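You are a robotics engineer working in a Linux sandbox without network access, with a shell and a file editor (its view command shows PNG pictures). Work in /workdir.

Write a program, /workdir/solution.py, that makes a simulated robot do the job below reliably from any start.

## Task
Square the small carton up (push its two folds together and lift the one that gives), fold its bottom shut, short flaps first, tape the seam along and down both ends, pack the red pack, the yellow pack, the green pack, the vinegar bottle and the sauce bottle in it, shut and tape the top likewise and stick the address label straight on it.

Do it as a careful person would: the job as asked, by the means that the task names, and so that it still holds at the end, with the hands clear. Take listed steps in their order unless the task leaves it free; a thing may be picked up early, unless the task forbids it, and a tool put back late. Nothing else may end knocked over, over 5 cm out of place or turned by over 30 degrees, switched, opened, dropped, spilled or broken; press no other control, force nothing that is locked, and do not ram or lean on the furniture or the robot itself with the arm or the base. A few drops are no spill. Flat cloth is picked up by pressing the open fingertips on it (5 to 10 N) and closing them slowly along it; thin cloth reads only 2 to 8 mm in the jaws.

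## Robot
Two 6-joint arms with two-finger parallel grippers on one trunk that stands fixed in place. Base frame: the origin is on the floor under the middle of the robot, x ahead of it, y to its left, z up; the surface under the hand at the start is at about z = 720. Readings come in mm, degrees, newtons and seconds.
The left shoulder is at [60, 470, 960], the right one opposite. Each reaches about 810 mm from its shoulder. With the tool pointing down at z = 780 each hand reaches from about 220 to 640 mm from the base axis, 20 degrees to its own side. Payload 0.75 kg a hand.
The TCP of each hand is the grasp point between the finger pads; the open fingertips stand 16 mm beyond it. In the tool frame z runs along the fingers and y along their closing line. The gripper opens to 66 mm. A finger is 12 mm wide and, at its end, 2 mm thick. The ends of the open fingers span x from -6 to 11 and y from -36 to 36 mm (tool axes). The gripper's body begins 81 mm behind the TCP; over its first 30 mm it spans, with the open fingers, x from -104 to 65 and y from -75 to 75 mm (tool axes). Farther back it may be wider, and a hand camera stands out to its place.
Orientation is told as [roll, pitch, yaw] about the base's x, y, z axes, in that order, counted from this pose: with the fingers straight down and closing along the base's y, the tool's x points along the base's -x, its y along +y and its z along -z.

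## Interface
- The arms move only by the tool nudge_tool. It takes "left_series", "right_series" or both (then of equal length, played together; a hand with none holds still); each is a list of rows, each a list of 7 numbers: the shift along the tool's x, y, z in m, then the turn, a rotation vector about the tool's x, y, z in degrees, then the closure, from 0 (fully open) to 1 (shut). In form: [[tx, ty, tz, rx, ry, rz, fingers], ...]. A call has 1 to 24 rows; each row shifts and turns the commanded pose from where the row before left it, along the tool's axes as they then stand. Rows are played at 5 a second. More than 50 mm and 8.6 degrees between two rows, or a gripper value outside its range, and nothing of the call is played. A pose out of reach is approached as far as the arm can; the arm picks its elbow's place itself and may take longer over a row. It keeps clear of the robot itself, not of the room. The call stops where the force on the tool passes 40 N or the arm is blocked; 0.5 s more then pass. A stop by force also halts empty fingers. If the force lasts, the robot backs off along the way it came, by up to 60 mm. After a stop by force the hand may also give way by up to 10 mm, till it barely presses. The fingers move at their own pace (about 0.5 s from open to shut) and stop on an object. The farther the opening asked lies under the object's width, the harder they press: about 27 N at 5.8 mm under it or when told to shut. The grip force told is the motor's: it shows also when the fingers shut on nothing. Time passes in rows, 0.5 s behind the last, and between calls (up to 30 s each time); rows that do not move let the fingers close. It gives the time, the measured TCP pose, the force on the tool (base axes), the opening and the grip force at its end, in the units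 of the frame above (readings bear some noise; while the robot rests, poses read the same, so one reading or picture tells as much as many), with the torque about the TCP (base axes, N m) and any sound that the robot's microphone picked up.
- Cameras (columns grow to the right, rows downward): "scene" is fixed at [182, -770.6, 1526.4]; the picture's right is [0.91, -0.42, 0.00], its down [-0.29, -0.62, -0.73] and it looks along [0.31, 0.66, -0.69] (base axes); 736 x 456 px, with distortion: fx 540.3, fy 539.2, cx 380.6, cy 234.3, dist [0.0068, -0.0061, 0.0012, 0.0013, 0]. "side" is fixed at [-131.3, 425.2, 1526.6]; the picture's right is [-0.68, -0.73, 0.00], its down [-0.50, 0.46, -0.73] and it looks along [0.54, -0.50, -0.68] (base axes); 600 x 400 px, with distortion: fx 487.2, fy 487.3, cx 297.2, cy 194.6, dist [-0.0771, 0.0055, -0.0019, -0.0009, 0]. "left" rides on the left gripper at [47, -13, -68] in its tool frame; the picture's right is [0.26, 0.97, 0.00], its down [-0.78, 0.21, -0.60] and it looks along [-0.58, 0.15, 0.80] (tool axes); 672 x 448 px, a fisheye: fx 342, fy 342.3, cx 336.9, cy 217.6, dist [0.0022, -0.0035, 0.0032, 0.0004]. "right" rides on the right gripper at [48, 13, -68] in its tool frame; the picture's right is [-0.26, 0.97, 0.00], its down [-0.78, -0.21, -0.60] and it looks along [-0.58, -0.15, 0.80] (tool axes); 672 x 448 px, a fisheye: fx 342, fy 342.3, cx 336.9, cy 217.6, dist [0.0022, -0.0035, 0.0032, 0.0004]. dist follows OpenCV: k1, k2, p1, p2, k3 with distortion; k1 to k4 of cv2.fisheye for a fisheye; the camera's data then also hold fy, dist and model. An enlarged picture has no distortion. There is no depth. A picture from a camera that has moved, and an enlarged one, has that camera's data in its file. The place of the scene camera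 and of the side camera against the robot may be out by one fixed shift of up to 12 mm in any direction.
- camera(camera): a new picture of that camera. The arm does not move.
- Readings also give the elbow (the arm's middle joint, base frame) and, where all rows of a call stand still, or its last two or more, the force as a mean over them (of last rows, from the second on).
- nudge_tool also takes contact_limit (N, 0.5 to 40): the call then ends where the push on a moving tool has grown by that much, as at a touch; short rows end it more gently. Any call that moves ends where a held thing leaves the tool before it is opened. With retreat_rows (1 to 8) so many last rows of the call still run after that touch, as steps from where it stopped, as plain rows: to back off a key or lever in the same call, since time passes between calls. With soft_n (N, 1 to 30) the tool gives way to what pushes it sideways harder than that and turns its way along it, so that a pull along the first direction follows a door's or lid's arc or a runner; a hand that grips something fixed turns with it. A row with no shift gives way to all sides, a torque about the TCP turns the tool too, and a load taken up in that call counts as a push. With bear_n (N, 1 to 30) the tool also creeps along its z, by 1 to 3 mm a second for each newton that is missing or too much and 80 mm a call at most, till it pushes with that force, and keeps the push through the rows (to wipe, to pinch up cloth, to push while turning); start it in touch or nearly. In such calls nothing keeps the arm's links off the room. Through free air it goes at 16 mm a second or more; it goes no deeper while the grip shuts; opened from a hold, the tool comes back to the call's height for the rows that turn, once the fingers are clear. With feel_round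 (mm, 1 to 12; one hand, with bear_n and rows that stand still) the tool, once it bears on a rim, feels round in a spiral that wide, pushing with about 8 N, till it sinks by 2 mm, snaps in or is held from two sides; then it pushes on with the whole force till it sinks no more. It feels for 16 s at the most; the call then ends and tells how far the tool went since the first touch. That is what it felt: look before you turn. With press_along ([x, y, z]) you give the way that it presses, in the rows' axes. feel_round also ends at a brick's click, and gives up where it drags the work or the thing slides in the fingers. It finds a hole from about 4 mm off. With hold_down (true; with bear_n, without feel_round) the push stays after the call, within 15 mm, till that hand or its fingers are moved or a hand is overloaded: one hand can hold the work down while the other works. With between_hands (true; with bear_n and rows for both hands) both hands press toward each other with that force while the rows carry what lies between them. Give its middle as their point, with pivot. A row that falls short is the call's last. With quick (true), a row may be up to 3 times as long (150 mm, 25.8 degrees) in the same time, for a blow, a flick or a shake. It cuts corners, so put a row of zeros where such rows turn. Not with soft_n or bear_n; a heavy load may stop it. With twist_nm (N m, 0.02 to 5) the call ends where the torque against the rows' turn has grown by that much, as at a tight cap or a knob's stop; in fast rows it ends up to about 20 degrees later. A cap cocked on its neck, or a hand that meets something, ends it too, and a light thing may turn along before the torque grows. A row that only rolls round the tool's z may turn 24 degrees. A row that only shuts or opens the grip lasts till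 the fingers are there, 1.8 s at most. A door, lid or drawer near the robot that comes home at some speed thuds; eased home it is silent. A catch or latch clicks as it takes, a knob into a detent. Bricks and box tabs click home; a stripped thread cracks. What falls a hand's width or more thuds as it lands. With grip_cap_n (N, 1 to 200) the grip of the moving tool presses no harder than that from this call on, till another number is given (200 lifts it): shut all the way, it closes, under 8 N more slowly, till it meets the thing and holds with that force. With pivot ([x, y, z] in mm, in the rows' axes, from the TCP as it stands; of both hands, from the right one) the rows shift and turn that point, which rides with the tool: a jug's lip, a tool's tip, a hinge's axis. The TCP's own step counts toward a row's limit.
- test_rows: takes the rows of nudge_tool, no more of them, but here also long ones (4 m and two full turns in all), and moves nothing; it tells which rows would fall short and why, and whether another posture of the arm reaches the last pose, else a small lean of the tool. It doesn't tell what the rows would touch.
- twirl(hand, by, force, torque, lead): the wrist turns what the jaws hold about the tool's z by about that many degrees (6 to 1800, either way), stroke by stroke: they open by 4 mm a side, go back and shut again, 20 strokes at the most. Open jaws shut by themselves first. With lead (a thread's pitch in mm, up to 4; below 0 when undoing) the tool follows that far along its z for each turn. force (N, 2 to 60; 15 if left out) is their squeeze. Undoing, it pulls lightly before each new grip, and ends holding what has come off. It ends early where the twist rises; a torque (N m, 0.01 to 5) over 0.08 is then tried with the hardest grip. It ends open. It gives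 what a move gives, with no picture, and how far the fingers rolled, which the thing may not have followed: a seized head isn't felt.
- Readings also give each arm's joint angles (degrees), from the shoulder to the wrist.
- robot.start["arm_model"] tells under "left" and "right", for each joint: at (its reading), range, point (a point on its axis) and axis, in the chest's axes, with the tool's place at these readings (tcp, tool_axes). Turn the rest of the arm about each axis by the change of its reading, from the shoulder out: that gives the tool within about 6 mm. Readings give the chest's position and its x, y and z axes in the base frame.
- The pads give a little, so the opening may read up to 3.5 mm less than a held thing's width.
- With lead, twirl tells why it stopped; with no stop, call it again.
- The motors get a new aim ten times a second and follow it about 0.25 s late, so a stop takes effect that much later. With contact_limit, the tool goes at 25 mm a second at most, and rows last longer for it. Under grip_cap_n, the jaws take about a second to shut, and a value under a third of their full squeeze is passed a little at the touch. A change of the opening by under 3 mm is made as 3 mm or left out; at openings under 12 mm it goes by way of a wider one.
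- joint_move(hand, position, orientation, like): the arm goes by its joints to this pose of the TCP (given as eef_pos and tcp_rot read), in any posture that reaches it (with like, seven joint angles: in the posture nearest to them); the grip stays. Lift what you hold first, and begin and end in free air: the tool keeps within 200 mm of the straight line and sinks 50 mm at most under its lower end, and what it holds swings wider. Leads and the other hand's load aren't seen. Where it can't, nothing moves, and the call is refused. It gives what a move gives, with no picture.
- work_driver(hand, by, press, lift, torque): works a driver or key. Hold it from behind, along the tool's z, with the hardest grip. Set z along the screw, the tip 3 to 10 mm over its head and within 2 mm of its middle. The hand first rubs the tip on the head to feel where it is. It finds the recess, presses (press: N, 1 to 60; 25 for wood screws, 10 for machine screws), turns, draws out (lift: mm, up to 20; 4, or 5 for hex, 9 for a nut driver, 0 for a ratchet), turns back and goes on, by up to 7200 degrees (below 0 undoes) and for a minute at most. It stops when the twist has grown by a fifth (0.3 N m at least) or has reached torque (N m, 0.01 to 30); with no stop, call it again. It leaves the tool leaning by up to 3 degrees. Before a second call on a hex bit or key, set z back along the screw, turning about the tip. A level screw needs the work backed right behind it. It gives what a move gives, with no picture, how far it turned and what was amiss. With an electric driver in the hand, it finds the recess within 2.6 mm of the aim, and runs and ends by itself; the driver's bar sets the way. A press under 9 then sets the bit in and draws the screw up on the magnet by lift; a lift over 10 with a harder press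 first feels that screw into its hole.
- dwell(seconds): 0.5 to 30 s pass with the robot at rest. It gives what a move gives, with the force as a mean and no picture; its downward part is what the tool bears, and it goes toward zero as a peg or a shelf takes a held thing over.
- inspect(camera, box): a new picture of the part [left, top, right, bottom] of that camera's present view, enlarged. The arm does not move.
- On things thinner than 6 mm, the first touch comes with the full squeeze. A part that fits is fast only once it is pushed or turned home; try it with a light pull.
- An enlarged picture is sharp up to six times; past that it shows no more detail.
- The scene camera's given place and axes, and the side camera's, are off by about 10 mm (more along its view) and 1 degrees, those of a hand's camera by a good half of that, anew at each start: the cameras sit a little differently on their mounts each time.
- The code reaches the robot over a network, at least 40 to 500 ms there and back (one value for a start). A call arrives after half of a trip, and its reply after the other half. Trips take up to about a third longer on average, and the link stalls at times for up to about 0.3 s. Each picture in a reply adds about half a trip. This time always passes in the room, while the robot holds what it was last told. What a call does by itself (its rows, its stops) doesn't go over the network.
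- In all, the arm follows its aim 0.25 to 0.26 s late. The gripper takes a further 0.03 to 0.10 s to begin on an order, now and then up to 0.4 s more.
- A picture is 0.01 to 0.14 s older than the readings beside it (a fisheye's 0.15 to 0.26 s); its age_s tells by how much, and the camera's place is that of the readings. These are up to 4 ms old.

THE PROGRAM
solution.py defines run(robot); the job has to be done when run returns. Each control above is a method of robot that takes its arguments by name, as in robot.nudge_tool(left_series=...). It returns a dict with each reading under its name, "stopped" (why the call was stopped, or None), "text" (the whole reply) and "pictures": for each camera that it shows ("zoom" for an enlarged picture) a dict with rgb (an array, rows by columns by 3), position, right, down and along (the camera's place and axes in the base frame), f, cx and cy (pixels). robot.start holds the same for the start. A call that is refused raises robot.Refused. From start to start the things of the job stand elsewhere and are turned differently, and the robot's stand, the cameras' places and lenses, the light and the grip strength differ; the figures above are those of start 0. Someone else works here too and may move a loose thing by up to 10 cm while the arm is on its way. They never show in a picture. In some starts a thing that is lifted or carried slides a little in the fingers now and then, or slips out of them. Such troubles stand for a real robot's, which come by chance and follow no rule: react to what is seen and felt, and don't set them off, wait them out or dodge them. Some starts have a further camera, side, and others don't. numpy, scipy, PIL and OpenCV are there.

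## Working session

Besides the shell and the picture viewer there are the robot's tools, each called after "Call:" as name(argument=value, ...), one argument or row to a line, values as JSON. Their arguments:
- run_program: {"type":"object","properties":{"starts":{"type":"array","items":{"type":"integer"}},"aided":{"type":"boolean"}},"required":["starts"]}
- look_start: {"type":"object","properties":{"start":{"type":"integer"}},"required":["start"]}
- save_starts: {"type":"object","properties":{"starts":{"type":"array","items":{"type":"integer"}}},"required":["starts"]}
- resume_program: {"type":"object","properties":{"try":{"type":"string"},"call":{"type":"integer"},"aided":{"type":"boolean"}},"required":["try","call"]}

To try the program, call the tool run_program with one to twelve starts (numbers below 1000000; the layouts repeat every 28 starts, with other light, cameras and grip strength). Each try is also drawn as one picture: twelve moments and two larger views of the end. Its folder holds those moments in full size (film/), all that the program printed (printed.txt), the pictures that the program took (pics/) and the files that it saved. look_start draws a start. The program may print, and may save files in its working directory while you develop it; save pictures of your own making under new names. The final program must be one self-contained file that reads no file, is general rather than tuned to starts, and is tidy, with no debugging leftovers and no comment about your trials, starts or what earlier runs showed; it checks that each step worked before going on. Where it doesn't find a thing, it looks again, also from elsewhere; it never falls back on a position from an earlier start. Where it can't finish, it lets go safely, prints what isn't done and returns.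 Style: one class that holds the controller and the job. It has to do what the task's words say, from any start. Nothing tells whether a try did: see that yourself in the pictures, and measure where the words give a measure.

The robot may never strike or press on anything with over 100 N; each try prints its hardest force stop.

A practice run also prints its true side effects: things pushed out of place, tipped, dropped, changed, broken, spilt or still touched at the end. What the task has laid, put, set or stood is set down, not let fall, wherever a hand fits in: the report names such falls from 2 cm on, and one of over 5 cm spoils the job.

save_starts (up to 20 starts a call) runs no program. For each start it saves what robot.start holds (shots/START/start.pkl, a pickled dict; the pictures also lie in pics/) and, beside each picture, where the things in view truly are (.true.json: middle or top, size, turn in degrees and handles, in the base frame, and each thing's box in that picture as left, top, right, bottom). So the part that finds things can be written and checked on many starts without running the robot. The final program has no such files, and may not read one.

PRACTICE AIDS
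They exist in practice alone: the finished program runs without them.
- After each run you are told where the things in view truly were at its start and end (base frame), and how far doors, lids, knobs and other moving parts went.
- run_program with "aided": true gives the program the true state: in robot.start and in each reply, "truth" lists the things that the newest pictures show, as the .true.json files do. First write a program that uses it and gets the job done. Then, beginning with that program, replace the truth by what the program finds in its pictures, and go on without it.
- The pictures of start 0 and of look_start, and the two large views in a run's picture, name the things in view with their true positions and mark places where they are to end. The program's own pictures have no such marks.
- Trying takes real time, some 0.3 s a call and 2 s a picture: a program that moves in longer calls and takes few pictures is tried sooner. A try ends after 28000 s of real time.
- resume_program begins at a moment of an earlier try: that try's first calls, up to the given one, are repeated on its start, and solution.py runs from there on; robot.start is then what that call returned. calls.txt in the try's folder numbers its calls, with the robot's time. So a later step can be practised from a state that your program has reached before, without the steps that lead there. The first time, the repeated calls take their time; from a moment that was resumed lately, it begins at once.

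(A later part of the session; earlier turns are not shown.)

```bash
cd /workdir; cat src/c_optics.py src/d_shapes.py src/e_models.py
```

```text
def pixels(view, points):
    """Where points of the base frame appear in a picture."""
    p = (np.asarray(points, float) - view['pose'][:3, 3]) @ view['pose'][:3, :3]
    k = view['dist']
    if view['model'] == 'fisheye':
        r = np.maximum(length(p[..., :2]), 1e-9)
        t = np.arctan2(r, p[..., 2])
        xy = p[..., :2] * (t * np.polyval([*k[::-1], 1], t * t) / r)[..., None]
    else:
        xy = p[..., :2] / np.maximum(p[..., 2:], 1)
        x, y, r2 = xy[..., 0], xy[..., 1], np.minimum((xy * xy).sum(-1), 1.5)
        xy = (xy * np.polyval([k[4], k[1], k[0], 1], r2)[..., None]
              + np.stack([2 * k[2] * x * y + k[3] * (r2 + 2 * x * x), k[2] * (r2 + 2 * y * y) + 2 * k[3] * x * y], -1))
    return xy * view['focal'] + view['centre']


def sight_lines(view, uv):
    """Unit vectors in the camera's frame through pixels of a fisheye picture."""
    xy = (np.asarray(uv, float) - view['centre']) / view['focal']
    t = r = np.maximum(length(xy), 1e-9)
    for _ in range(4):
        t = r / np.polyval([*view['dist'][::-1], 1], t * t)
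    return np.concatenate([xy * (np.sin(t) / r)[..., None], np.cos(t)[..., None]], axis=-1)


def features(view):
    grey = cv2.createCLAHE(2.0, (6, 4)).apply(cv2.cvtColor(view['rgb'], cv2.COLOR_RGB2GRAY))
    keys, looks = cv2.SIFT_create(2500, contrastThreshold=0.015).detectAndCompute(grey, None)
    if len(keys) < 2:
        return np.zeros((2, 2)), np.zeros((2, 128), np.float32)
    return np.array([k.pt for k in keys]) - 0.25, np.sqrt(looks / np.maximum(looks.sum(1, keepdims=True), 1))


def matches(first, second):
    """Pixels of two pictures that look alike, and like no others."""
    likeness = first[1] @ second[1].T
    rows, best = np.arange(len(likeness)), likeness.argmax(1)
    mutual, top = likeness.argmax(0)[best] == rows, likeness[rows, best]
    likeness[rows, best] = 0
    good = mutual & (1 - top < 0.55 * (1 - likeness.max(1)))
    return first[0][good], second[0][best[good]]


def sample(image, uv):
    """Colours at pixel places of any shape; NaN outside the picture."""
    flat = uv.reshape(-1, 2).astype(np.float32)
    flat = np.concatenate([flat, np.zeros((-len(flat) % 1000, 2), np.float32)]).reshape(-1, 1000, 2)
    values = cv2.remap(image, flat, None, cv2.INTER_LINEAR, borderValue=(np.nan,) * 4)
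    return values.reshape(-1, *image.shape[2:])[:uv.size // 2].reshape(uv.shape[:-1] + image.shape[2:])


def along(segments, spacing):
    """Points on line segments, and the direction at each."""
    points, ways = [], []
    for a, b in np.asarray(segments, float):
        n = max(1, round(length(b - a) / spacing))
        points.append(a + np.outer((np.arange(n) + 0.5) / n, b - a))
        ways.append(np.tile(unit(b - a), (n, 1)))
    return np.concatenate(points), np.concatenate(ways)


def cross_sections(view, image, points, ways, reach):
    """An image sampled every half pixel across model edges; also the edges' pixels and normals."""
    uv = pixels(view, points)
    way = unit(pixels(view, points + ways) - uv + 1e-9)
    normal = way[:, ::-1] * [1, -1]
    spots = uv[:, None] + np.arange(-reach, reach + 0.1, 0.5)[:, None] * normal[:, None]
    return np.mean([sample(image, spots + k * way[:, None]) for k in (-1.5, 0, 1.5)], axis=0), uv, normal


def peaks(strength):
    """Offset from the middle (pixels) and height of each row's highest peak."""
    k = np.clip(strength.argmax(1), 1, strength.shape[1] - 2)
    a, b, c = (strength[np.arange(len(k)), k + i] for i in (-1, 0, 1))
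    fine = np.clip((a - c) / np.minimum(2 * (a - 2 * b + c), -1e-9), -1, 1)
    return (k + fine - (strength.shape[1] - 1) / 2) / 2, b


def block_points(x, y, z, spacing):
    grids = [np.linspace(a, b, max(2, round((b - a) / spacing) + 1)) for a, b in (x, y, z)]
    points = np.array(list(itertools.product(*grids)))
    return points[np.any((points == points.min(0)) | (points == points.max(0)), axis=1)]


GRIPPER_BODY = np.concatenate([block_points((-22, 22), (-77, 77), (-102, -75), 24),
                               block_points((-104, -58), (-23, 23), (-140, -97), 24),
                               block_points((42, 65), (-26, 26), (-98, -66), 26),
                               block_points((-33, 33), (-33, 33), (-225, -110), 33)])
GUN_POINTS = np.concatenate([block_points((-153, -22), (-29, -5), (14, 44), 30),
                             block_points((110, 153), (-62, -15), (0, 58), 30),
                             [(40 + 55 * cos(a), 7.5 + 55 * sin(a), z) for a in range(0, 360, 30) for z in (0, 56)]])


def finger_points(opening, first=0):
    """Points on the fingers' edges (tool frame), from `first` mm behind their ends."""
    back = np.array([d for d in (0, 8, 18, 30, 45, 60, 75, 90) if d >= first], float)
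    wide, thick = np.minimum(0.21 * back, 15), np.minimum(1.5 + 0.43 * back, 32)
    return np.concatenate([np.column_stack([x, side * (opening / 2 + y + 0 * back), 16 - back])
                           for x in (-3 - wide, 9 + wide) for y in (0, thick) for side in (1, -1)])


def hand_points(opening, first=0):
    return np.concatenate([finger_points(opening, first), GRIPPER_BODY])


def block(T, size, middle=(0, 0, 0)):
    """An obstacle: a block of the given size about a point of a frame."""
    return inv(T @ pose(middle)), np.array(size, float) / 2


def distance(points, blocks):
    """Least distance of points (..., n, 3) from the blocks; below zero inside."""
    least = np.full(points.shape[:-2], np.inf)
    for T, half in blocks:
        d = np.abs(points @ T[:3, :3].T + T[:3, 3]) - half
        least = np.minimum(least, (length(np.maximum(d, 0)) + np.minimum(d.max(-1), 0)).min(-1))
    return least


def joint_room(q):
    """Degrees left to the nearest joint limit, stretched elbow or straight wrist, for each path (..., n, 6)."""
    room = np.minimum(q - [*LOW[:2], 16, *LOW[3:]], HIGH - q).min(axis=(-1, -2))
    room = np.minimum(room, np.abs(q[..., 4]).min(-1) - 8)
    if q.shape[-2] > 1:
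        room = np.minimum(room, 100 - np.abs(np.diff(q, axis=-2)).max(axis=(-1, -2)))
    return np.nan_to_num(room, nan=-99)


TABLE_TOP = block(pose((600, 0, TABLE - 50)), (1000, 2000, 100))
ROBOT_STAND = block(pose((0, 0, 635)), (350, 1200, 400))
HAND_BALLS = np.array([[0, 0, -190, 40], [0, 0, -140, 38], [0, 0, -90, 30], [0, 52, -88, 30], [0, -52, -88, 30],
                       [-80, 0, -118, 36], [52, 0, -82, 28], [0, 36, -45, 26], [0, -36, -45, 26], [3, 0, 0, 22]])


def arm_balls(hand, q):
    """Middles and radii of balls that cover an arm."""
    points, _, T = chain(hand, q)
    k = np.linspace(0, 1, 6)[:-1, None]
    links = [points[..., [i], :] * (1 - k) + points[..., [i + 1], :] * k for i in (1, 2)]
    return np.concatenate(links + [place(T, HAND_BALLS[:, :3])], axis=-2), np.r_[[50] * 6, [42] * 4, HAND_BALLS[:, 3]]


def apart(left, right):
    """Distance between the arms at given joint angles."""
    (a, radii), (b, _) = arm_balls('left', np.nan_to_num(left)), arm_balls('right', np.nan_to_num(right))
    return (length(a[..., :, None, :] - b[..., None, :, :]) - radii - radii[:, None]).min(axis=(-1, -2))


def ease(hand, poses, points, blocks, bend=1):
    """How well paths of tool poses (..., n, 4, 4) fit: the lesser of clearance and twice the joints' room."""
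    poses = np.asarray(poses)
    score = np.array(2.0 * joint_room(inverse(hand, poses, bend)))
    good = score > 0
    score[good] = np.minimum(score[good], distance(place(poses[good], points), blocks).min(-1))
    return score


def touching(point, R, tip):
    """Tool pose with orientation R that puts `tip` (tool frame) at a point."""
    return pose(np.asarray(point, float) - np.einsum('...ij,...j->...i', R, np.asarray(tip, float)), R)


def spaced(poses, n=3):
    """Poses with n - 1 more between each two."""
    return np.concatenate([poses[:1]] + [between(a, b, n) for a, b in zip(poses, poses[1:])])


def cuboid(x, y, z):
    return np.array(list(itertools.product(x, y, z)), float)


def turned(x, y, *rings):
    """Corners of a round body with rings (radius, height) about an upright axis."""
    return np.array([(x + r * cos(a), y + r * sin(a), z) for r, z in rings for a in range(0, 360, 20)])


# Middle and spread of each colour, as log(red / green), log(green / blue) and log brightness.
COLOURS = {'card': ((0.19, 0.34, 4.9), (0.10, 0.13, 0.7)), 'red': ((0.82, 0.12, 4.7), (0.25, 0.16, 0.7)),
           'yellow': ((0.13, 1.0, 5.25), (0.13, 0.45, 0.45)), 'green': ((-0.5, 0.45, 4.6), (0.2, 0.2, 0.7)),
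           'white': ((0, 0.02, 5.5), (0.08, 0.1, 0.5)), 'grey': ((0, 0.02, 5.1), (0.07, 0.1, 0.5)),
           'dark': ((-0.1, -0.05, 4.1), (0.12, 0.16, 0.5)), 'tape': ((0.42, 0.8, 4.7), (0.13, 0.3, 0.7)),
           'vinegar': ((0.6, 0.85, 4.3), (0.16, 0.3, 0.6)), 'sauce': ((1.0, 0.65, 4.3), (0.2, 0.3, 0.6))}
# What each thing looks like: convex parts, each a colour and its corners in the thing's frame.
MODELS = {**{name: [(name.split()[0], cuboid((-35.2, 35.2), (-2.8, 2.8), (93, 112)))] for name in PACKS},
          **{name: [(cap, turned(0, 0, (10.3, 78), (10.3, 92))),
                    (name.split()[0], turned(0, 0, (15.6, 48), (15.6, 59), (10, 74)))]
             for name, cap in zip(BOTTLES, ('white', 'red'))},
          'tray': [('grey', cuboid((-100, 100), (-125, 125), (9, 14)))],
          'card': [('grey', cuboid((0, 70), (-215, 215), (0, 2)))],
          'flat carton': [('card', cuboid((-183, 183), (-143.5, 143.5), (6, 12)))],
          'label': [('white', cuboid((-38.2, 38.2), (-57.2, 57.2), (-0.3, 0.3))),
                    ('dark', cuboid((-58.7, 58.7), (-23, 83), (-73.5, -2)))],
          'gun': [('red', cuboid((-148, -21), (-27.2, -6.8), (15, 42.5))),
                  ('red', turned(40, 8, (35.8, 51), (35.8, 53))), ('tape', turned(40, 8, (54.4, 4.5), (54.4, 51)))]}
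# The height of each thing's frame over the table, the turns at which it is sought, the support that its outline needs,
# and what goes with it.
STANDS_AT = {**dict.fromkeys(PACKS + BOTTLES, 6), 'label': 75}
YAWS = {**dict.fromkeys(PACKS + ('tray',), np.arange(0, 180, 5)), **dict.fromkeys(BOTTLES, [0]),
        **dict.fromkeys(('gun', 'label'), np.arange(-180, 180, 5)),
        'flat carton': np.arange(-140, -39, 3), 'card': np.arange(-24, 31, 3)}
LEAST_SUPPORT = {**dict.fromkeys(PACKS, 0.22), **dict.fromkeys(BOTTLES, 0.17), 'tray': 0.25, 'card': 0.12,
                 'flat carton': 0.28, 'label': 0.28, 'gun': 0.22, 'box': 0.1}
LOOKERS = {'flat carton': HANDS, 'box': HANDS, 'gun': ['right'], 'label': ['right']}
ATTACHED = {'label': ('feeder', (0, 28, -75)), 'card': ('card top', (0, 0, 0))}


def box_model(shear, flaps):
    """Walls and flaps of the box. `flaps` holds the folding angles at the top and at the bottom, short flaps first."""
    corners = np.array([(-110, 75, 0), (110, 75, 0), (110, -75, 0), (-110, -75, 0)], float)
    corners[:, :2] += np.outer([-1, -1, 1, 1], [75 * sin(shear), 75 - 75 * cos(shear)])
    parts = []
    for k, (a, b) in enumerate(corners[[(3, 0), (1, 2), (0, 1), (2, 3)], :]):
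        wall, half, hinge = pose((a + b) / 2, axes(Z, x=b - a)), length(b - a) / 2, 64 if k < 2 else 68
        parts.append(place(wall, cuboid((-half, half), (-1.5, 1.5), (-hinge, hinge))))
        for up, angles in zip((1, -1), flaps):
            flap = wall @ pose(up * hinge * Z, rot(X, up * angles[k]))
            parts.append(place(flap, cuboid((4 - half, half - 4), (-1.5, 1.5), (0, 75 * up))))
    return [('card', part) for part in parts]


def likeness(rgb, colour):
    """How well colours match a named one, from 0 to 1."""
    logs, (middle, spread) = np.log(rgb + np.float32(10)), np.array(COLOURS[colour], np.float32)
    shade = np.stack([logs[..., 0] - logs[..., 1], logs[..., 1] - logs[..., 2], logs.mean(-1)], axis=-1)
    return np.exp(-0.5 * (((shade - middle) / spread) ** 2).sum(-1))


def past_fingers(view):
    """A hand's picture with NaN where its own fingers are."""
    mask, points = np.zeros(view['rgb'].shape[:2], np.uint8), finger_points(view['opening'])
    for finger in np.split(points[np.argsort(points[:, 1])], 2):
        cv2.fillConvexPoly(mask, cv2.convexHull(pixels(view, place(view['tool'], finger)).astype(np.int32)), 1)
    return np.where(cv2.dilate(mask, np.ones((11, 11), np.uint8))[..., None], np.nan, view['rgb']).astype(np.float32)


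def seen_at(views, points):
    """The colour at which each picture shows points; NaN where it doesn't, or only from very low down."""
    colours = np.array([sample(view['image'], pixels(view, points)) for view in views])
    colours[np.array([unit(view['pose'][:3, 3] - points)[..., 2] < 0.45 for view in views])] = np.nan
    return colours


def vote(values):
    """Mean over the pictures that show a place; it counts for less where few do."""
    return np.nansum(values, axis=0) / (np.sum(~np.isnan(values), axis=0) + 0.3)


def candidates(views, model, height, middle, reach, yaws, count=4):
    """Level poses within a reach (x, y) of a place where a model's tops have their colours and their rims do not."""
    corners = np.concatenate([part for _, part in model])
    radius = length(corners[:, :2]).max()
    step = np.clip(radius / 40, 2, 4)
    rim, n = int(3 + radius / step / 8), int(radius / step * 1.13 + 5)
    x, y = (c + step * np.arange(-n - r // step, n + r // step + 1) for c, r in zip(middle, reach))
    scores = np.zeros((len(yaws), len(x), len(y)), np.float32)
    for colour, part in model:
        top = part[:, 2].max() - min(np.ptp(part[:, 2]) / 2, 3 if len(part) < 40 else 99)
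        points = np.stack(np.meshgrid(x, y, [height + top], indexing='ij'), axis=-1)[:, :, 0]
        match = vote(likeness(seen_at(views, points), colour)).astype(np.float32)
        for score, yaw in zip(scores, yaws):
            inside = np.zeros((2 * n + 1, 2 * n + 1), np.uint8)
            foot = (part @ rot(Z, yaw).T)[:, 1::-1] / step + n
            cv2.fillConvexPoly(inside, cv2.convexHull(foot.round().astype(np.int32)), 1)
            around = ndimage.binary_dilation(inside, iterations=rim) - inside.astype(float)
            score += cv2.filter2D(match, -1, inside / inside.sum() - around / around.sum())
    best, found = scores.max(0)[n:-n, n:-n], []
    for _ in range(count):
        i, j = np.unravel_index(best.argmax(), best.shape)
        found.append(level(x[i + n], y[j + n], height, yaws[scores[:, i + n, j + n].argmax()]))
        best[np.hypot(*np.ogrid[-i:best.shape[0] - i, -j:best.shape[1] - j]) * step < 20] = -1
    return np.array(found)


def outline(parts, eye):
    """Points in sight on the outlines of convex parts: for each its part, two corners and its share of the second."""
    hulls, rows, first = [ConvexHull(part) for part in parts], [], 0
    corners = np.concatenate(parts)
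    spacing = np.clip(np.ptp(corners, axis=0).max() / 30, 3, 10)
    for k, hull in enumerate(hulls):
        facing = hull.equations @ [*eye, 1] > 0
        for face, opposite in zip(*np.nonzero(facing[:, None] & ~facing[hull.neighbors])):
            a, b = first + np.delete(hull.simplices[face], opposite)
            n = round(length(corners[a] - corners[b]) / spacing + 0.2)
            rows += [(k, a, b, (i + 0.5) / n) for i in range(n)]
        first += len(hull.points)
    rows = np.array(rows).reshape(-1, 4)
    (part, a, b), share = rows[:, :3].T.astype(int), rows[:, 3:]
    rays = corners[a] + share * (corners[b] - corners[a]) - eye
    clear = np.ones(len(rays), bool)
    for hull in hulls:
        rate = rays @ hull.equations[:, :3].T + 1e-9
        cut = -(hull.equations @ [*eye, 1] + 0.5) / rate
        entry, leave = np.where(rate < 0, cut, 0).max(1), np.where(rate > 0, cut, 9).min(1)
        clear &= (entry > leave) | (entry > 1 - 3 / length(rays))
    return part[clear], a[clear], b[clear], share[clear]


def edge_evidence(view, model, changes, reach):
    """For points on a model's outline in a picture: how much each place across it looks like that outline, how far
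    each of the changes to the corners moves it (pixels), and the pixels to the mm."""
    parts, eye = [part for _, part in model], view['pose'][:3, 3]
    part, a, b, share = outline(parts, eye)
    corners = np.concatenate(parts)
    points = corners[a] + share * (corners[b] - corners[a])
    rgb, uv, normal = cross_sections(view, view['image'], points, unit(corners[b] - corners[a]), reach)
    flip = ((pixels(view, np.array([p.mean(0) for p in parts]))[part] - uv) * normal).sum(1) > 0
    rgb[flip], normal[flip] = rgb[flip, ::-1], -normal[flip]
    match = np.zeros(rgb.shape[:2])
    for k, (colour, _) in enumerate(model):
        match[part == k] = likeness(rgb[part == k], colour)
    slope = length(ndimage.gaussian_filter1d(rgb, 1.4, axis=1, order=1))
    inside, outside = (ndimage.shift(match, (0, k), order=0, mode='nearest') for k in (4, -4))
    evidence = np.nan_to_num(slope / (slope + 5) * (0.15 + 0.85 * inside) * (1 - 0.4 * outside))
    moved = points + changes[:, a] + share * (changes[:, b] - changes[:, a])
    effect = ((pixels(view, moved) - uv) * normal).sum(-1).T
    shown = ~np.isnan(slope[:, slope.shape[1] // 2])
    return evidence[shown], effect[shown], view['focal'][0] / length(points - eye)[shown]


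def best_trial(evidence, effect):
    """The change of the numbers that brings most of an outline onto its evidence, by random search."""
    chance, state, middle = np.random.default_rng(0), np.zeros(effect.shape[1]), evidence.shape[1] // 2
    for size in (1.2, 1.2, 1, 0.7, 0.5, 0.3, 0.2):
        moves = chance.normal(size=(900, len(state))) * (chance.random((900, len(state))) < 3 / len(state))
        trials = np.vstack([state, state + size * moves])
        spots = np.clip((2 * trials @ effect.T + middle + 0.5).astype(int), 0, 2 * middle)
        state = trials[(evidence[np.arange(len(evidence)), spots].mean(1) - 0.002 * (trials ** 2).sum(1)).argmax()]
    return state


def fit_outline(views, shape, spread):
    """Fits a model, shape(numbers), to pictures. The numbers lie about zero with the given spreads.

    Returns them, and how well the outline then stands out (0 to about 0.7).
    """
    def corners(numbers):
        return np.concatenate([part for _, part in shape(numbers)])

    steps = np.diag(spread)[np.flatnonzero(spread)]
    state = np.zeros(len(steps))
    for reach, width in ((48, 0), (14, 2), (8, 1.2), (6, 1), (6, 1)):
        now = state @ steps
        changes = np.array([corners(now + step / 20) for step in steps]) - corners(now)
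        evidence, effect, scale = (np.concatenate(v) for v in
                                   zip(*[edge_evidence(view, shape(now), changes, reach) for view in views]))
        if len(evidence) < 8:
            return now, 0.0
        if not width:
            broad = ndimage.maximum_filter1d(evidence, 3, axis=1)
            state = best_trial(ndimage.gaussian_filter1d(broad, 1 + 2 * scale.mean(), axis=1), 20 * effect)
            continue
        effect, width, step = 20 * effect, np.maximum(width * scale, 1.5), 0 * state
        miss, height = peaks(evidence * np.exp(-0.08 * (np.arange(-reach, reach + 0.1, 0.5) / width[:, None]) ** 2))
        for _ in range(4):
            weight = height ** 2 / (1 + ((miss - effect @ step) / width * 1.5) ** 2) / scale ** 2
            step = np.linalg.solve(effect.T * weight @ effect + np.eye(len(steps)), effect.T @ (weight * miss) - state)
        state = state + step
    return state @ steps, np.sum(height * np.exp(-0.5 * ((miss - effect @ step) / width) ** 2)) / (len(miss) + 15)


def best_views(views, points, count=5):
    """The pictures that show most of these points from near by."""
    shown = np.mean(~np.isnan(seen_at(views, points)[..., 0]), axis=1)
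    worth = shown / [length(view['pose'][:3, 3] - points.mean(0)) for view in views]
    return [views[k] for k in np.argsort(-worth)[:count]]
```

```bash
cd /workdir; cat dv.py build.py tools/sub.py
```

```text
"""Dev harness around job.Packer (not part of the final program)."""
import sys,pickle,os,time,traceback
import numpy as np
np.set_printoptions(precision=1,suppress=True,linewidth=170)
import job
from job import *
def tolog(): sys.stdout=open('log.txt','w',buffering=1)
class Spy:
    """wraps the robot: counts calls, keeps truths"""
    def __init__(s,robot,n=0):
        s.r=robot; s.start=robot.start; s.Refused=robot.Refused; s.T={}; s.n=n; s.note(robot.start)
    def note(s,r):
        s.last=r
        for t in r.get('truth',[]): s.T[t['name']]=t
    def __getattr__(s,k):
        f=getattr(s.r,k)
        def g(**a):
            r=f(**a); s.n+=1; s.note(r)
            if r.get('stopped'): print('   STOP',s.n,r['stopped'][:140])
            for key in r:
                if 'approached' in key: print('   SHORT',s.n,key,r[key])
            return r
        return g
def lv(t,z=TABLE): return level(t['centre'][0],t['centre'][1],z,t['yaw'])
def room(G):
    E=level(G[0,3]-213,G[1,3],TABLE,6.7); C=E@pose((392,235,0))
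    return {'far side':E@pose((0,-G[1,3],0)),'card':C,'card top':C}
def world(T):
    W={'flat carton':lv(T['small carton'])@pose((75,0,0))}
    for n in PACKS+BOTTLES: W[n]=lv(T[n],726)
    W['tray']=lv(T['yellow pack'])@pose((40,0,0)); W['label']=lv(T['address label'],795); W['feeder']=lv(T['address label'])@pose((0,28,0))
    W['gun']=lv(T['red tape gun']) if 'red tape gun' in T else level(W['feeder'][0,3]+20,W['feeder'][1,3]-160,TABLE,12)
    return {**W,**room(W['gun'])}
MOCK=bool(os.environ.get('MOCK'))
TRUE={'flat carton':'small carton','box':'small carton','gun':'red tape gun','label':'address label'}
class Dev(Packer):
    def __init__(s,robot,state=None):
        s.V=[]; s.first=0; s.quiet=False
        Packer.__init__(s,Spy(robot))
        if state:
            d=pickle.load(open(state,'rb')); s.robot.T={**d.pop('_T'),**s.robot.T}; s.robot.n=d.pop('_n'); s.__dict__.update(d)
            if MOCK: s.robot.r.aim=dict(s.aim)
    def save(s,name):
        d={k:v for k,v in s.__dict__.items() if k not in('robot','V') and not callable(v)}; d['reply']={k:v for k,v in s.reply.items() if k not in('pictures','truth')}
        pickle.dump(dict(d,_T=s.robot.T,_n=s.robot.n),open(name+'.pkl','wb')); pickle.dump(s.V,open('views.pkl','wb'))
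    def carton(s):
        T={t['name']:t for t in s.robot.last.get('truth',[])}; sh=lambda n:''.join(w[0] for w in n.split()[2:])
        c=T.get('small carton'); return ' '.join(f"{sh(n)}:{t['now']:.0f}" for n,t in sorted(T.items()) if 'now' in t and 'carton' in n and abs(t['now'])>.5 and sh(n)!='bw')+(f" c{[int(x) for x in c['centre']]} {c['yaw']:.0f} {c['tilt']}" if c else '')
    def note(s,tag,hands=HANDS,frame=None):
        if MOCK: return
        F=frame if frame is not None else s.things.get('box',s.things.get('flat carton',np.eye(4))); R=F[:3,:3].T
        print('     ',s.robot.n,tag,*[f"{h[0]} e{R@(s.tool(h)-s.wanted(h))[:3,3]} F{(R@s.reply[h+'_force']).round().astype(int)}" for h in hands],'|',s.carton(),*s.sounds); s.sounds=[]
    def gunnote(s,tag,box,grip):
        if MOCK: return
        t=s.tool('right'); R=box[:3,:3].T
        print('     ',s.robot.n,*(tag if isinstance(tag,tuple) else [tag]),"roller",place(inv(box)@t@inv(grip),ROLLER),'F',(R@s.reply['right_force']).round().astype(int),'w',s.reply['right_width'],'|',s.carton()[-36:],*s.sounds); s.sounds=[]
    def view_of(s,hand,pic):
        v=Packer.view_of(s,hand,pic); v['n']=s.robot.n
        if not MOCK: s.V.append(dict({k:x for k,x in v.items() if k not in('rgb','image')},things=dict(s.things),flaps=s.flaps.copy(),shear=s.shear,taken=dict(s.taken),shapes=dict(s.shapes),truth={t['name']:t for t in s.robot.last.get('truth',[])},step=s.first))
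        return v
    def survey(s):
        if MOCK:
            s.swing({h:np.array(q,float) for h,q in zip(HANDS,SURVEY[-1])}); s.things=world(s.robot.T)
            s.seat={h:pose([47,-13*SIDE[h],-68],axes([-.58,.15*SIDE[h],.8],x=np.array([.26*SIDE[h],.97,0]))) for h in HANDS}; return
        Packer.survey(s); print('zero',*[s.zero[h] for h in HANDS])
    def calibrate(s,V):
        n=Packer.calibrate(s,V); s.V[-len(V):]=[dict(o,**{k:v[k] for k in('pose','tool','joints')}) for o,v in zip(s.V[-len(V):],V)]; print('agreeing',n); return n
    def fit(s,name,views,guess,slack,spread=None):
        if MOCK: return guess,np.zeros(9),1.
        r=Packer.fit(s,name,views,guess,slack,spread); s.lastviews=[v['n'] for v in views]; return r
    def find(s,name,*a):
        return True if MOCK else Packer.find(s,name,*a)
    def is_taped(s,views): return True if MOCK else Packer.is_taped(s,views)
    def adopt(s,name,T,ch,sup):
        if MOCK: return True
        old=s.things.get(name); ok=Packer.adopt(s,name,T,ch,sup); t=s.robot.T.get(TRUE.get(name,name)); out=f"   {'saw' if ok else 'MISS'} {name} {s.lastviews[-3:]} {sup:.2f} at {T[:3,3].round().astype(int)} {yaw_of(T):.0f}"
        if old is not None: out+=f" moved {(T-old)[:3,3]} {wrap(yaw_of(T)-yaw_of(old),180):.1f}"
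        if t:
            c=place(T,{'box':(0,75,0),'flat carton':(-75,0,2)}.get(name,s.shapes[name][1])); out+=f" err {c-t['centre']} {0 if name in BOTTLES else wrap(yaw_of(T)-t['yaw'],180):.1f}"
        if name=='box': out+=f" sh {s.shear:.0f} {s.flaps.ravel().round().astype(int)} | {s.carton().split(' c[')[0]}"
        print(out,*s.sounds); s.sounds=[]; return ok
    def seize(s,hand,name,grip,points,widths): Packer.seize(s,hand,name,grip,points,(0,99) if MOCK else widths)
    def inhand(s,hand):
        if not MOCK and s.taken[hand][0]!='gun': s.photos(hand); print('   inhand',s.robot.n,s.reply[hand+'_width'])
    def packed_check(s,name):
        if MOCK: return
        v=s.photos('right'); T,_,sup=s.fit(name,v,s.things[name],0,(5,5,3,0,6,4)); t=s.robot.T.get(name)
        print('   packed',name,s.robot.n,'%.2f'%sup,(inv(s.things[name])@T)[:3,3],'true',place(inv(s.frame('box')),t['centre']),t['tilt'])
    def see(s,tag,at):
        if not MOCK and tag in('hover','out','free'): s.photos('right')
        s.lab(tag,at,HANDS)
    def lab(p,tag,F,hands=('right',)):
        if MOCK: return
        if tag=='off': p.photos('right')
        t={t['name']:t for t in p.robot.last.get('truth',[])}.get('address label')
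        print('     ',p.robot.n,tag,*([place(inv(F),t['centre']),'yaw',round(wrap(t['yaw']-yaw_of(F))),'tilt',t['tilt'],t['foot_top_z']] if t else []),*[f"{h[0]} e{F[:3,:3].T@(p.tool(h)-p.wanted(h))[:3,3]} w{p.reply[h+'_width']}" for h in hands],*p.sounds); p.sounds=[]
    def open_sleeve(s,st,h):
        if MOCK:
            F=s.things['flat carton']; o=s.tool; s.tool=s.wanted
            try: return Packer.open_sleeve(s,st,h)
            finally: del s.tool
        return Packer.open_sleeve(s,st,h)
    def go(s,last=99,tries=4):
        S=s.steps()
        while s.first<min(last,len(S)):
            title,step,needs=S[s.first]; print(f'== {s.first} {title} call {s.robot.n} t {s.reply["t"]:.0f} cpu {time.process_time():.0f}'); s.save(f's{s.first}'); left=[tries]
            def counted():
                left[0]-=1
                try: step()
                except Trouble as e:
                    print('   at call',s.robot.n,'in',' < '.join(f.name for f in traceback.extract_tb(e.__traceback__)[:0:-1]))
                    if left[0]<=0: print('GIVEN UP',title,e); raise SystemExit
                    raise
            try: ok=s.attempt(title,counted,needs)
            except SystemExit: ok=False
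            if not ok: print('FAILED',title); s.save('sx'); return
            s.first+=1
        print(f'== end call {s.robot.n} t {s.reply["t"]:.0f} cpu {time.process_time():.0f}'); s.save(f's{s.first}')
def guard(f):
    def run(robot):
        if not MOCK: tolog()
        try: f(robot)
        except Exception: traceback.print_exc(file=sys.stdout)
    return run
def fixedpix(pic,P):
    d=np.array(P,float)-pic['position']; z=d@pic['along']; return np.array([pic['cx']+pic['f']*(d@pic['right'])/z,pic['cy']+pic['f']*(d@pic['down'])/z]),z
def zoomat(p,cam,P,r):
    if MOCK: return
    pic=p.__dict__.setdefault('cams',{}).get(cam)
    if pic is None: pic=p.cams[cam]=p.robot.camera(camera=cam)['pictures'][cam]
    (x,y),z=fixedpix(pic,P); k=r*pic['f']/z; H,W=pic['rgb'].shape[:2]
    p.robot.inspect(camera=cam,box=[int(max(0,x-k*1.3)),int(max(0,y-k)),int(min(W,x+k*1.3)),int(min(H,y+k))])
"""Concatenates src/ into job.py (the self-contained program)."""
import glob
mod=''.join(open(f).read() for f in sorted(glob.glob('/workdir/src/[a-l]_*.py')))
order=['control','plan','sight','find','hold','square','carry','flaps','tape','pack','label','job']
import os
meth='\n'.join(open(f'/workdir/src/m_{n}.py').read() for n in order if os.path.exists(f'/workdir/src/m_{n}.py'))
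open('/workdir/job.py','w').write(mod+'\n\nclass Packer:\n    """The controller and the job."""\n\n'+meth+'\n\ndef run(robot):\n    Packer(robot).work()\n')
def sub(f,a,b,n=1):
    f='/workdir/'+f; s=open(f).read(); assert s.count(a)>=1,(f,a); open(f,'w').write(s.replace(a,b) if n==0 else s.replace(a,b,n))
def cut(f,a,b,new=''):
    f='/workdir/'+f; s=open(f).read(); i=s.index(a); j=s.index(b,i) if b else len(s); open(f,'w').write(s[:i]+new+s[j:])
```

```bash
cd /workdir; cat runs/093_start7/log.txt | cut -c1-200 | head -70; ls runs/093_start7/pics | wc -l
```

```text
== 0 finding the things call 0 t 0 cpu 1
agreeing 3153
   saw flat carton [36, 40, 41] 0.46 at [ 395 -101  719] -64 err [-1.5  4.  -0.7] 0.4
   saw tray [36, 40, 41] 0.46 at [431 304 717] 92
   saw label [36, 40, 41] 0.45 at [ 457 -358  794] -86 err [ 1.9  6.1 -0.9] 1.0
   saw gun [36, 40, 41] 0.39 at [ 497 -539  720] 14 err [ 0.4  6.9 -0.4] 1.7
   saw card [36, 40, 41] 0.28 at [ 637 -251  722] 2
   saw red pack [36, 40, 41] 0.48 at [355 341 724] 89 err [-5.2  4.8 -2.3] 0.9
   saw yellow pack [36, 40, 41] 0.26 at [430 343 724] 92 err [-4.5  5.3 -1.8] 0.6
   saw green pack [36, 40, 41] 0.32 at [505 346 720] 95 err [-4.6  6.5 -6.1] 0.8
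   saw vinegar bottle [36, 40, 41] 0.28 at [388 247 726] 0 err [-4.2  5.3 -0.5] 0.0
   saw sauce bottle [36, 40, 41] 0.31 at [478 250 724] 0 err [-4.4  6.1 -2.2] 0.0
zero [-0.2  0.4 -0.2 -1.3  2.3 -2.2] [ 0.2  0.5 -0.4  1.4 -0.7 -4.1]
== 1 squaring the carton up call 41 t 44 cpu 28
   saw flat carton [48, 49] 0.41 at [ 392 -104  717] -62 moved [-2.6 -2.9 -2. ] 1.4 err [-5.7  0.2 -2.7] 1.8
   saw flat carton [58, 59] 0.44 at [398 -60 718] -62 moved [ 3.4 -3.9 -1.5] 1.4 err [-1.6  2.  -2.1] 0.8
   saw flat carton [63, 64] 0.40 at [398 -61 720] -61 moved [-0.6 -0.5  1.9] 1.1 err [-3.5  0.8 -0.2] 1.9
      78 touch l e[-0.8  2.4  0.2] F[-8 -1  3] r e[ 0.1 -1.3 -0.7] F[2 2 1] | lw:2 c[366, 2, 722] -63 0
      79 2 l e[-0.4  2.5  0.3] F[-14   0   6] r e[ 0.2 -1.3 -1.1] F[ 9 -2  5] | lw:2 c[367, 2, 722] -63 0
      81 8 l e[-1.5  2.5  0.3] F[-21  -1   7] r e[-0.1 -3.4 -3.3] F[12  7 -3] | lw:2 c[366, 2, 726] -64 2
      82 15 l e[-3.   3.   0.1] F[-22  -2   6] r e[ 0.1 -2.4 -3.9] F[12  0 -1] | lw:2 c[367, 1, 731] -64 5
      83 24 l e[-3.8  4.2 -0.1] F[-24  -1  11] r e[2.8 3.1 2. ] F[13  0  0] | lw:2 c[372, -3, 739] -63 9
      84 34 l e[-5.9  5.4 -0.6] F[-28  -1  15] r e[7.7 2.7 2.8] F[15  0  0] | lw:2 c[377, -10, 747] -63 13
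   saw flat carton [88, 89] 0.46 at [403 -66 718] -62 moved [ 5.3 -4.9 -2. ] -0.9 err [-2.3  2.4 -2.3] 1.1
   saw flat carton [94, 95] 0.41 at [403 -66 720] -61 moved [ 0.1 -0.6  2.4] 1.2 err [-3.5  1.1  0.1] 2.2
      110 touch l e[-0.7  0.3  0.1] F[-7 -1  4] r e[-0.3 -2.8 -2.3] F[ 3 -5  2] | ftf:1 ltf:-1 lw:2 rtf:1 c[371, -4, 722] -63 0
      111 2 l e[-0.1 -0.4  0.1] F[-14  -1   4] r e[ 0.4 -1.8 -2.5] F[10 -5  2] | ftf:1 ltf:-1 lw:2 rtf:1 c[371, -5, 722] -63 0
      113 8 l e[-0.5 -0.3  0. ] F[-18  -1   5] r e[ 0.6 -3.5 -3.9] F[13  6 -2] | ftf:1 ltf:-1 lw:2 rtf:1 c[371, -5, 726] -63 2
      114 15 l e[-1.6  1.1  0.3] F[-21  -2   5] r e[ 1.4 -0.1 -3. ] F[13  4 -2] | ftf:1 ltf:-1 lw:2 rtf:1 c[374, -6, 732] -63 5
      115 24 l e[-3.3  2.4 -0.2] F[-25  -2  11] r e[3.2 1.  0.1] F[13  0 -2] | ftf:1 ltf:-1 lw:2 rtf:1 c[377, -10, 739] -63 9
      116 34 l e[-5.7  4.2 -0.8] F[-25  -1  13] r e[7.7 2.9 2.9] F[14  1 -1] | fbf:1 ltf:-1 lw:2 rtf:1 c[382, -16, 747] -63 13
   saw flat carton [120, 121] 0.44 at [404 -72 718] -63 moved [ 0.6 -5.2 -2.5] -2.1 err [-1.5  3.2 -2.4] 1.1
   saw flat carton [128, 129] 0.43 at [402 -73 718] -62 moved [-1.6 -1.   0.6] 1.3 err [-4.5  1.4 -1.8] 2.4
      144 touch l e[-2.   1.1  0.4] F[-8 -1  6] r e[-1.5 -0.6  0.5] F[ 2 -2  2] | ftf:1 lw:2 c[371, -8, 722] -63 0
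      145 2 l e[-1.3  1.4  0.6] F[-15  -1   7] r e[-1.   0.4  0.1] F[10 -2  4] | ftf:1 lw:2 c[371, -8, 722] -63 0
      147 8 l e[-0.5  1.5  0.5] F[-14   1   8] r e[ 0.5 -2.3 -3.8] F[12  4 -3] | ftf:1 lw:2 c[371, -10, 725] -64 2
      148 15 l e[-2.8  1.9  0.6] F[-20  -1   8] r e[ 0.2 -0.7 -1.1] F[12  6 -1] | ftf:1 lw:2 c[373, -10, 731] -64 5
      149 24 l e[-4.9  3.3  0.4] F[-27  -2  14] r e[ 1.9  0.8 -0. ] F[13  1 -1] | ftf:1 lw:2 c[376, -14, 738] -64 9
      150 34 l e[-6.7  5.6 -0.2] F[-28  -2  13] r e[7.  2.  1.1] F[13  1  1] | ftf:1 lw:2 c[381, -21, 746] -64 12
   saw flat carton [154, 155] 0.43 at [403 -76 718] -64 moved [ 1.2 -3.7  0. ] -1.9 err [-1.1  0.9 -1.7] 0.5
   saw flat carton [159, 160] 0.41 at [403 -75 719] -62 moved [-0.2  0.9  0.9] 1.3 err [-2.8  0.9 -0.9] 1.8
      175 touch l e[-1.1  1.8 -0.1] F[-8 -2  3] r e[-0.8 -1.7 -0.4] F[ 3  0 -1] | lw:2 rbf:1 c[372, -11, 722] -65 0
      176 2 l e[-0.4  1.2  0.1] F[-13  -1   4] r e[-0.2 -1.7 -0.7] F[10  2  0] | lw:2 rbf:1 c[372, -12, 722] -64 0
      178 8 l e[-0.1  2.1  0.2] F[-17  -2   6] r e[ 0.7 -3.8 -5. ] F[13  3 -2] | lw:2 rbf:1 c[373, -13, 725] -65 2
      179 15 l e[-2.6  2.8  0.2] F[-21  -2   7] r e[-0.4 -1.4 -3.1] F[12  2 -2] | lw:2 rbf:1 c[374, -13, 731] -64 5
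      180 24 l e[-3.9  4.4 -0.1] F[-23  -2   9] r e[ 2.1  0.3 -0.4] F[13  0 -1] | fbf:1 lw:2 c[378, -17, 738] -64 9
      181 34 l e[-6.   6.3 -0.6] F[-26  -3  11] r e[6.8 2.3 2.6] F[13  1  0] | fbf:1 lw:2 c[383, -24, 746] -64 13
   saw flat carton [185, 186] 0.45 at [414 -94 717] -64 moved [ 10.9 -18.2  -1.7] -1.6 err [-2.1  2.7 -2.5] 1.2
   at call 186 in square_up
GIVEN UP squaring the carton up the carton stays flat
FAILED squaring the carton up
80
```

```bash
cd /workdir; grep -A32 '== 4' runs/093_start0/log.txt | cut -c1-200; grep -A30 '== 4' runs/093_start12/log.txt | cut -c1-200
```

```text
== 4 taping the bottom call 223 t 438 cpu 54
station room 21 0
   saw gun [227] 0.24 at [ 551 -572  720] 12 moved [2.2 0.9 0.6] 0.4 err [-0.8 -1.3  0.2] 0.3
      229 ('gripped', 'gun', 21.6) r e[0.1 0.1 0.8] F[-3  2 -1] | bbf:51 fbf:48 lbf:87 lw:90 rbf:87 c[316, -157, 864] -43 90
   grip gun 0.25 [-1.3  0.6  1. ] [-0.2  0.7  0.4]
   saw box [239] 0.37 at [ 370 -102  864] -43 moved [-2.8  2.6  1.1] -0.2 err [2.5 0.6 0.2] -0.4 sh -2 [-3  1 -1 -1 87 87 47 49] | bbf:51 fbf:48 lbf:87 lw:90 rbf:87
   grip gun 0.12 [-1.2  0.2 -1.7] [-0.  -0.7  0. ]
      254 [150  14  82   0   0] [0. 0. 0.] roller [150.7  -2.   14. ] F [ 2  4 -3] w 21.6 | bf:90 rw:90 c[316, -158, 864] -43 90
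      255 [134  14  82   0   0] [0. 0. 0.] roller [134.7  -1.   12.2] F [ 3  6 -3] w 21.6 | bf:90 rw:90 c[316, -158, 864] -43 90
      256 [124  14  82  -6   0] [-3. -0.  0.] roller [110.9   0.4  12.8] F [ 6  5 -4] w 22.8 | bf:90 rw:90 c[316, -157, 864] -43 90 heard: rip
      257 [124  14  82  -6   0] [-4. -0.  0.] roller [109.8   0.4  13. ] F [ 7  4 -4] w 22.8 | bf:90 rw:90 c[316, -158, 864] -43 90
      258 [124  56  82  -6   0] [-5.  0.  0.] roller [109.   -1.3  53.7] F [ 7  1 -6] w 22.8 | bf:90 rw:90 c[316, -158, 864] -43 90 heard: rip
      259 [121  74  82  -4  -1] [-5.  0.  0.] roller [104.8   1.6  75.6] F [ 2  0 -3] w 22.8 | bf:90 rw:90 c[316, -158, 864] -43 90
      260 [99 83 82  0 -4] [-5.  0.  0.] roller [103.8  -3.3  79.7] F [ 3  1 -5] w 22.4 | bf:90 rw:90 c[316, -158, 864] -43 90
      261 [97 83 82  0 -8] [-5.  0. -2.] roller [105.1  -5.5  79.8] F [4 5 0] w 22.4 | bf:90 rw:90 c[316, -158, 864] -43 90
      262 [94 83 82  0 -8] [-5.  0. -4.] roller [106.6  -6.6  78. ] F [3 4 3] w 22.4 | bf:90 rw:90 c[316, -158, 864] -43 90 heard: rip
      263 [68 83 81  0 -8] [-5.  0. -5.] roller [99.6 -6.4 77.5] F [6 4 2] w 23.2 | bf:90 rw:90 c[316, -158, 864] -43 90
      264 [40 83 78  0 -8] [-5.  0. -2.] roller [44.6 -0.7 81.4] F [ 1 -1  7] w 23.2 | bf:90 rw:90 c[316, -157, 864] -43 90 heard: rip
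      271 [38 83 78  0 -8] [-5.  0. -0.] roller [38.   0.1 82.7] F [ 1 -2  2] w 22.0 | bf:90 rw:90 c[316, -157, 864] -43 90 heard: rip
      272 [ 5 83 67  0 -8] [-5.  0.  1.] roller [-3.5 -0.1 82.2] F [ 2 -4  2] w 21.6 | bf:90 rw:90 c[316, -157, 864] -43 90 heard: rip
      273 [-30  83  56   0  -7] [-5.  0.  1.] roller [-41.4   0.5  81. ] F [ 3 -3 -1] w 21.6 | bf:90 rw:90 c[316, -157, 864] -43 90 heard: rip
      274 [-62  83  47   0  -7] [-5.  0.  2.] roller [-74.4   0.6  80. ] F [ 4 -5  1] w 21.6 | bf:90 rw:90 c[316, -157, 864] -43 90 heard: rip
      275 [-94  83  38   0  -7] [-5.  0.  3.] roller [-105.9    1.    79.2] F [ 5 -5  0] w 21.6 | bf:90 rw:90 c[316, -157, 864] -43 90 heard: rip
      276 [-122   83   32    0   -7] [-5.  0.  3.] roller [-143.9   -1.3   63.4] F [ 6 -6 -6] w 21.6 | bf:90 rw:90 c[316, -157, 864] -43 90
      277 [-126   54   31    2    0] [-5.  0.  3.] roller [-126.9    0.3   56.7] F [-11   9  -3] w 21.6 | bf:90 rw:90 c[316, -157, 864] -43 90
      278 [-124   51   30    7    0] [-1.  0.  3.] roller [-120.6   -0.5   59.7] F [-11   6  -4] w 22.0 | bf:90 rw:90 c[316, -157, 864] -43 90 heard: rip
      279 [-124   48   30    7    0] [3. 0. 3.] roller [-116.3    0.    57.8] F [-15   7  -3] w 22.8 | bf:90 rw:90 c[316, -157, 864] -43 90
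      280 [-124    8   30    7    0] [5. 0. 3.] roller [-115.5   -1.4   19. ] F [-12   4  -3] w 23.2 | bf:90 rw:90 c[316, -157, 864] -43 90 heard: rip
      281 [-138    8   30    0    0] [5. 0. 3.] roller [-135.3    0.6   15.2] F [ 6 -5 -4] w 22.8 | bf:90 rw:90 c[316, -157, 864] -43 90
      282 [-160    8   30    0    0] [5. 0. 3.] roller [-155.8    1.6   15.1] F [ 7 -6 -4] w 22.8 | bf:90 rw:90 c[316, -157, 864] -43 90
   STOP 283 stopped in row 4 (right hand): the force on the tool passed its limit at 40 N (the readings are from after the stop); the commanded pose is 
   at call 283 in drive < follow < move < shift < tape_seam
GIVEN UP taping the bottom a move ended early (stopped in row 4 (right hand): the force on the tool passed its limit at 40 N (the readings are from after the stop); the commanded pose is now the measu
== 4 taping the bottom call 233 t 394 cpu 52
station room 31 0
   saw gun [238] 0.27 at [ 506 -617  720] 13 moved [1.2 0.5 1. ] 0.9 err [3.8 3.9 0.1] 1.2
      243 ('gripped', 'gun', 21.8) r e[ 0.6  0.8 -0.8] F[ 1  0 -4] | bbf:52 fbf:48 lbf:87 lw:89 rbf:88 c[285, -172, 864] -42 90
   grip gun 0.33 [0.7 1.5 2. ] [-0.3 -3.9  0.4]
   saw box [254] 0.34 at [ 338 -113  866] -42 moved [0.1 1.5 1.1] -0.2 err [3.  3.5 2.2] -0.2 sh 1 [-2 -1 -1  1 87 87 47 50] | bbf:52 fbf:48 lbf:87 lw:89 rbf:88
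   grip gun 0.18 [-1.8 -0.1 -4.7] [-0.1  2.7 -0. ]
      266 [150  14  82   0   0] [0. 0. 0.] roller [148.5  -2.8  16.4] F [ 0  0 -2] w 21.8 | :90 fbf:90 lbf:90 lw:89 rbf:90 rw:89
      267 [134  14  82   0   0] [0. 0. 0.] roller [133.8  -2.7  12.4] F [ 2  5 -4] w 21.8 | :90 fbf:90 lbf:90 lw:89 rbf:90 rw:89
      268 [124  14  82  -6   0] [0. 0. 0.] roller [115.1  -1.7  11.4] F [ 7  3 -4] w 22.6 | :90 fbf:90 lbf:90 lw:89 rbf:90 rw:89
      269 [124  14  82  -6   0] [0. 0. 0.] roller [114.7  -2.   11.4] F [ 7  4 -4] w 22.2 | :90 fbf:90 lbf:90 lw:89 rbf:90 rw:89
      270 [124  56  82  -6   0] [-1. -0.  0.] roller [113.8  -3.1  51.7] F [ 7  1 -8] w 22.6 | :90 fbf:90 lbf:90 lw:89 rbf:90 rw:89
      271 [121  74  82  -4  -1] [-1. -0.  0.] roller [113.3  -2.1  69.4] F [ 5  0 -7] w 22.6 | :90 fbf:90 lbf:90 lw:89 rbf:90 rw:89
      272 [99 83 82  0 -4] [-1. -0.  0.] roller [107.2  -5.6  77.9] F [ 2  0 -5] w 22.6 | :90 fbf:90 lbf:90 lw:89 rbf:90 rw:89
      273 [97 83 82  0 -8] [-1. -0. -4.] roller [108.5  -7.5  77.6] F [ 3  2 -2] w 22.2 | :90 fbf:90 lbf:90 lw:89 rbf:90 rw:89
      274 [94 83 82  0 -8] [-1. -0. -5.] roller [108.8  -6.   77.2] F [3 4 4] w 22.2 | :90 fbf:90 lbf:90 lw:89 rbf:90 rw:89
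      275 [68 83 81  0 -8] [-1. -0. -6.] roller [102.8  -7.2  76.6] F [6 4 3] w 22.9 | :90 fbf:90 lbf:90 lw:89 rbf:90 rw:89
      276 [40 83 78  0 -8] [-1. -0. -3.] roller [57.8 -2.3 81. ] F [ 0 -2 10] w 23.3 | :90 fbf:90 lbf:90 lw:89 rbf:90 rw:89 heard: rip
      283 [38 83 78  0 -8] [-1. -0. -1.] roller [45.1 -0.7 82.2] F [ 1 -3  4] w 22.6 | :90 fbf:90 lbf:90 lw:89 rbf:90 rw:89 heard: rip
      284 [ 5 83 67  0 -8] [-1. -0. -0.] roller [ 2.9 -2.7 80.8] F [ 1 -3  1] w 22.6 | :90 fbf:90 lbf:90 lw:89 rbf:90 rw:89 heard: rip
      285 [-30  83  56   0  -7] [-1. -0. -0.] roller [-36.4  -1.6  79. ] F [ 3 -3  0] w 22.2 | :90 fbf:90 lbf:90 lw:89 rbf:90 rw:89 heard: rip
      286 [-62  83  47   0  -7] [-1. -0. -1.] roller [-68.6  -1.8  77.1] F [ 3 -3  1] w 22.2 | :90 fbf:90 lbf:90 lw:89 rbf:90 rw:89 heard: rip
      287 [-94  83  38   0  -7] [-1. -0. -1.] roller [-102.3   -1.7   74.3] F [ 5 -3  2] w 22.2 | :90 fbf:90 lbf:90 lw:89 rbf:90 rw:89 heard: rip
      288 [-122   83   32    0   -7] [-1. -0. -1.] roller [-141.1   -4.    57.2] F [ 6 -4 -4] w 21.5 | :90 fbf:90 lbf:90 lw:89 rbf:90 rw:89 heard: rip
      289 [-126   54   31    2    0] [-1. -0. -1.] roller [-126.5   -2.3   53.5] F [-2 -1 -3] w 21.8 | :90 fbf:90 lbf:90 lw:89 rbf:90 rw:89
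      290 [-124   51   30    7    0] [-0. -0. -1.] roller [-121.5   -3.4   55.9] F [-4 -1 -3] w 21.8 | :90 fbf:90 lbf:90 lw:89 rbf:90 rw:89 heard: rip
      291 [-124   48   30    7    0] [ 0. -0. -1.] roller [-120.8   -3.7   55.9] F [-7  0 -2] w 21.8 | :90 fbf:90 lbf:90 lw:89 rbf:90 rw:89
      292 [-124    8   30    7    0] [ 2. -0. -1.] roller [-118.7   -3.4   18.1] F [-6  0 -2] w 22.6 | :90 fbf:90 lbf:90 lw:89 rbf:90 rw:89 heard: rip
      293 [-138    8   30    0    0] [ 2. -0. -1.] roller [-136.9   -3.4    9.9] F [ 5 -4 -4] w 22.6 | :90 fbf:90 lbf:90 lw:89 rbf:90 rw:89
      294 [-160    8   30    0    0] [ 2. -0. -1.] roller [-159.5   -3.2    8.3] F [ 7 -4 -5] w 22.6 | :90 fbf:90 lbf:90 lw:89 rbf:90 rw:89
      295 away roller [-160.   -82.    63.7] F [-8  4 -5] w 22.6 | :90 fbf:90 lbf:90 lw:89 rbf:90 rw:89
```

```bash
cd /workdir; grep -n 'snap' runs/09*/log.txt runs/089*/log.txt runs/058*/log.txt 2>/dev/null| cut -c1-220; ls runs/093_start0 runs/093_start0/film; grep -A8 '295 away' runs/093_start12/log.txt | cut -c1-200; ls runs | tail -20
```

```text
runs/091_start13/log.txt:1:around [0. 0. 0.] yaw 0 tilt 0 [76.0, 114.0, 0.0] [794.0, 796.0] r e[ 0.1 -0.4  0.9] F[-1  1 -4] w31.7 heard: snap
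runs/092_start13/log.txt:1:shut [ 0.1  1.  10. ] yaw 0 tilt 7 [76.0, 114.0, 0.0] [795.0, 816.0] r e[-0.2  0.7 -0.3] F[-1  3 -5] w0.0 heard: snap
runs/093_start12/log.txt:114:      312 down r e[ 1.6 -1.2 -1.5] F[-4  1 -3] |  heard: snap
runs/058_start13/log.txt:20:end t336 roller [-122.6  -11.5   69. ] err [ -4.5  -2.8 -10.3] F [ 3.7 -4.  -5.4] w 21.8 box [ 366.5 -107.5  864. ] -32.0 90 [90.1, 89.5] gun [-85.7  12.6 132. ]  snap
runs/093_start0:
calls.txt
film
film.png
log.txt
pics
printed.txt
s0.pkl
s1.pkl
s2.pkl
s3.pkl
s4.pkl
solution.py
sx.pkl
views.pkl

runs/093_start0/film:
00_0s.png
01_28s.png
02_52s.png
03_110s.png
04_132s.png
05_163s.png
06_192s.png
07_249s.png
08_301s.png
09_377s.png
10_447s.png
11_553s.png
      295 away roller [-160.   -82.    63.7] F [-8  4 -5] w 22.6 | :90 fbf:90 lbf:90 lw:89 rbf:90 rw:89
      312 down r e[ 1.6 -1.2 -1.5] F[-4  1 -3] |  heard: snap
   saw box [319, 320] 0.22 at [ 339 -114  864] -41 moved [ 0.4 -1.1 -2. ] 0.8 err [4.1 2.7 0.2] 0.5 sh 1 [-3 -1 -1  0 90 90 90 90] | bbf:90 fbf:90 lbf:90 lw:89 rbf:90 rw:89
taped [np.float64(1.0)]
== 5 turning the carton upright call 320 t 536 cpu 55
station [ 370. -130.  -41.] 29
carry [ 389.4 -122.   -80. ] -90 6 {'left': (65, 45.0, -45.0, np.int64(-1)), 'right': (58, 0, 0, np.int64(1))}
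   saw box [325, 326] 0.30 at [ 340 -114  866] -40 moved [0.9 0.2 2.2] 2.0 err [7.  1.3 2.4] 2.5 sh 1 [-3 -1 -1  0 90 90 90 90] | bbf:90 fbf:90 lbf:90 lw:89 rbf:90 rw:89
      333 squeezed l e[-0.9  3.7 -0.8] F[-17  -2  -1] r e[-0.9  0.1 -1.7] F[17 -5  2] | bbf:90 fbf:90 lbf:90 lw:89 rbf:90 rw:89 c[284, -177, 864] -41 90
077_start13
078_start13
079_start13
080_start13
081_start13
082_start13
083_start13
084_start13
085_start13
086_start13
087_start13
088_start13
089_start13
090_start13
091_start13
092_start13
093_start0
093_start12
093_start3
093_start7
```

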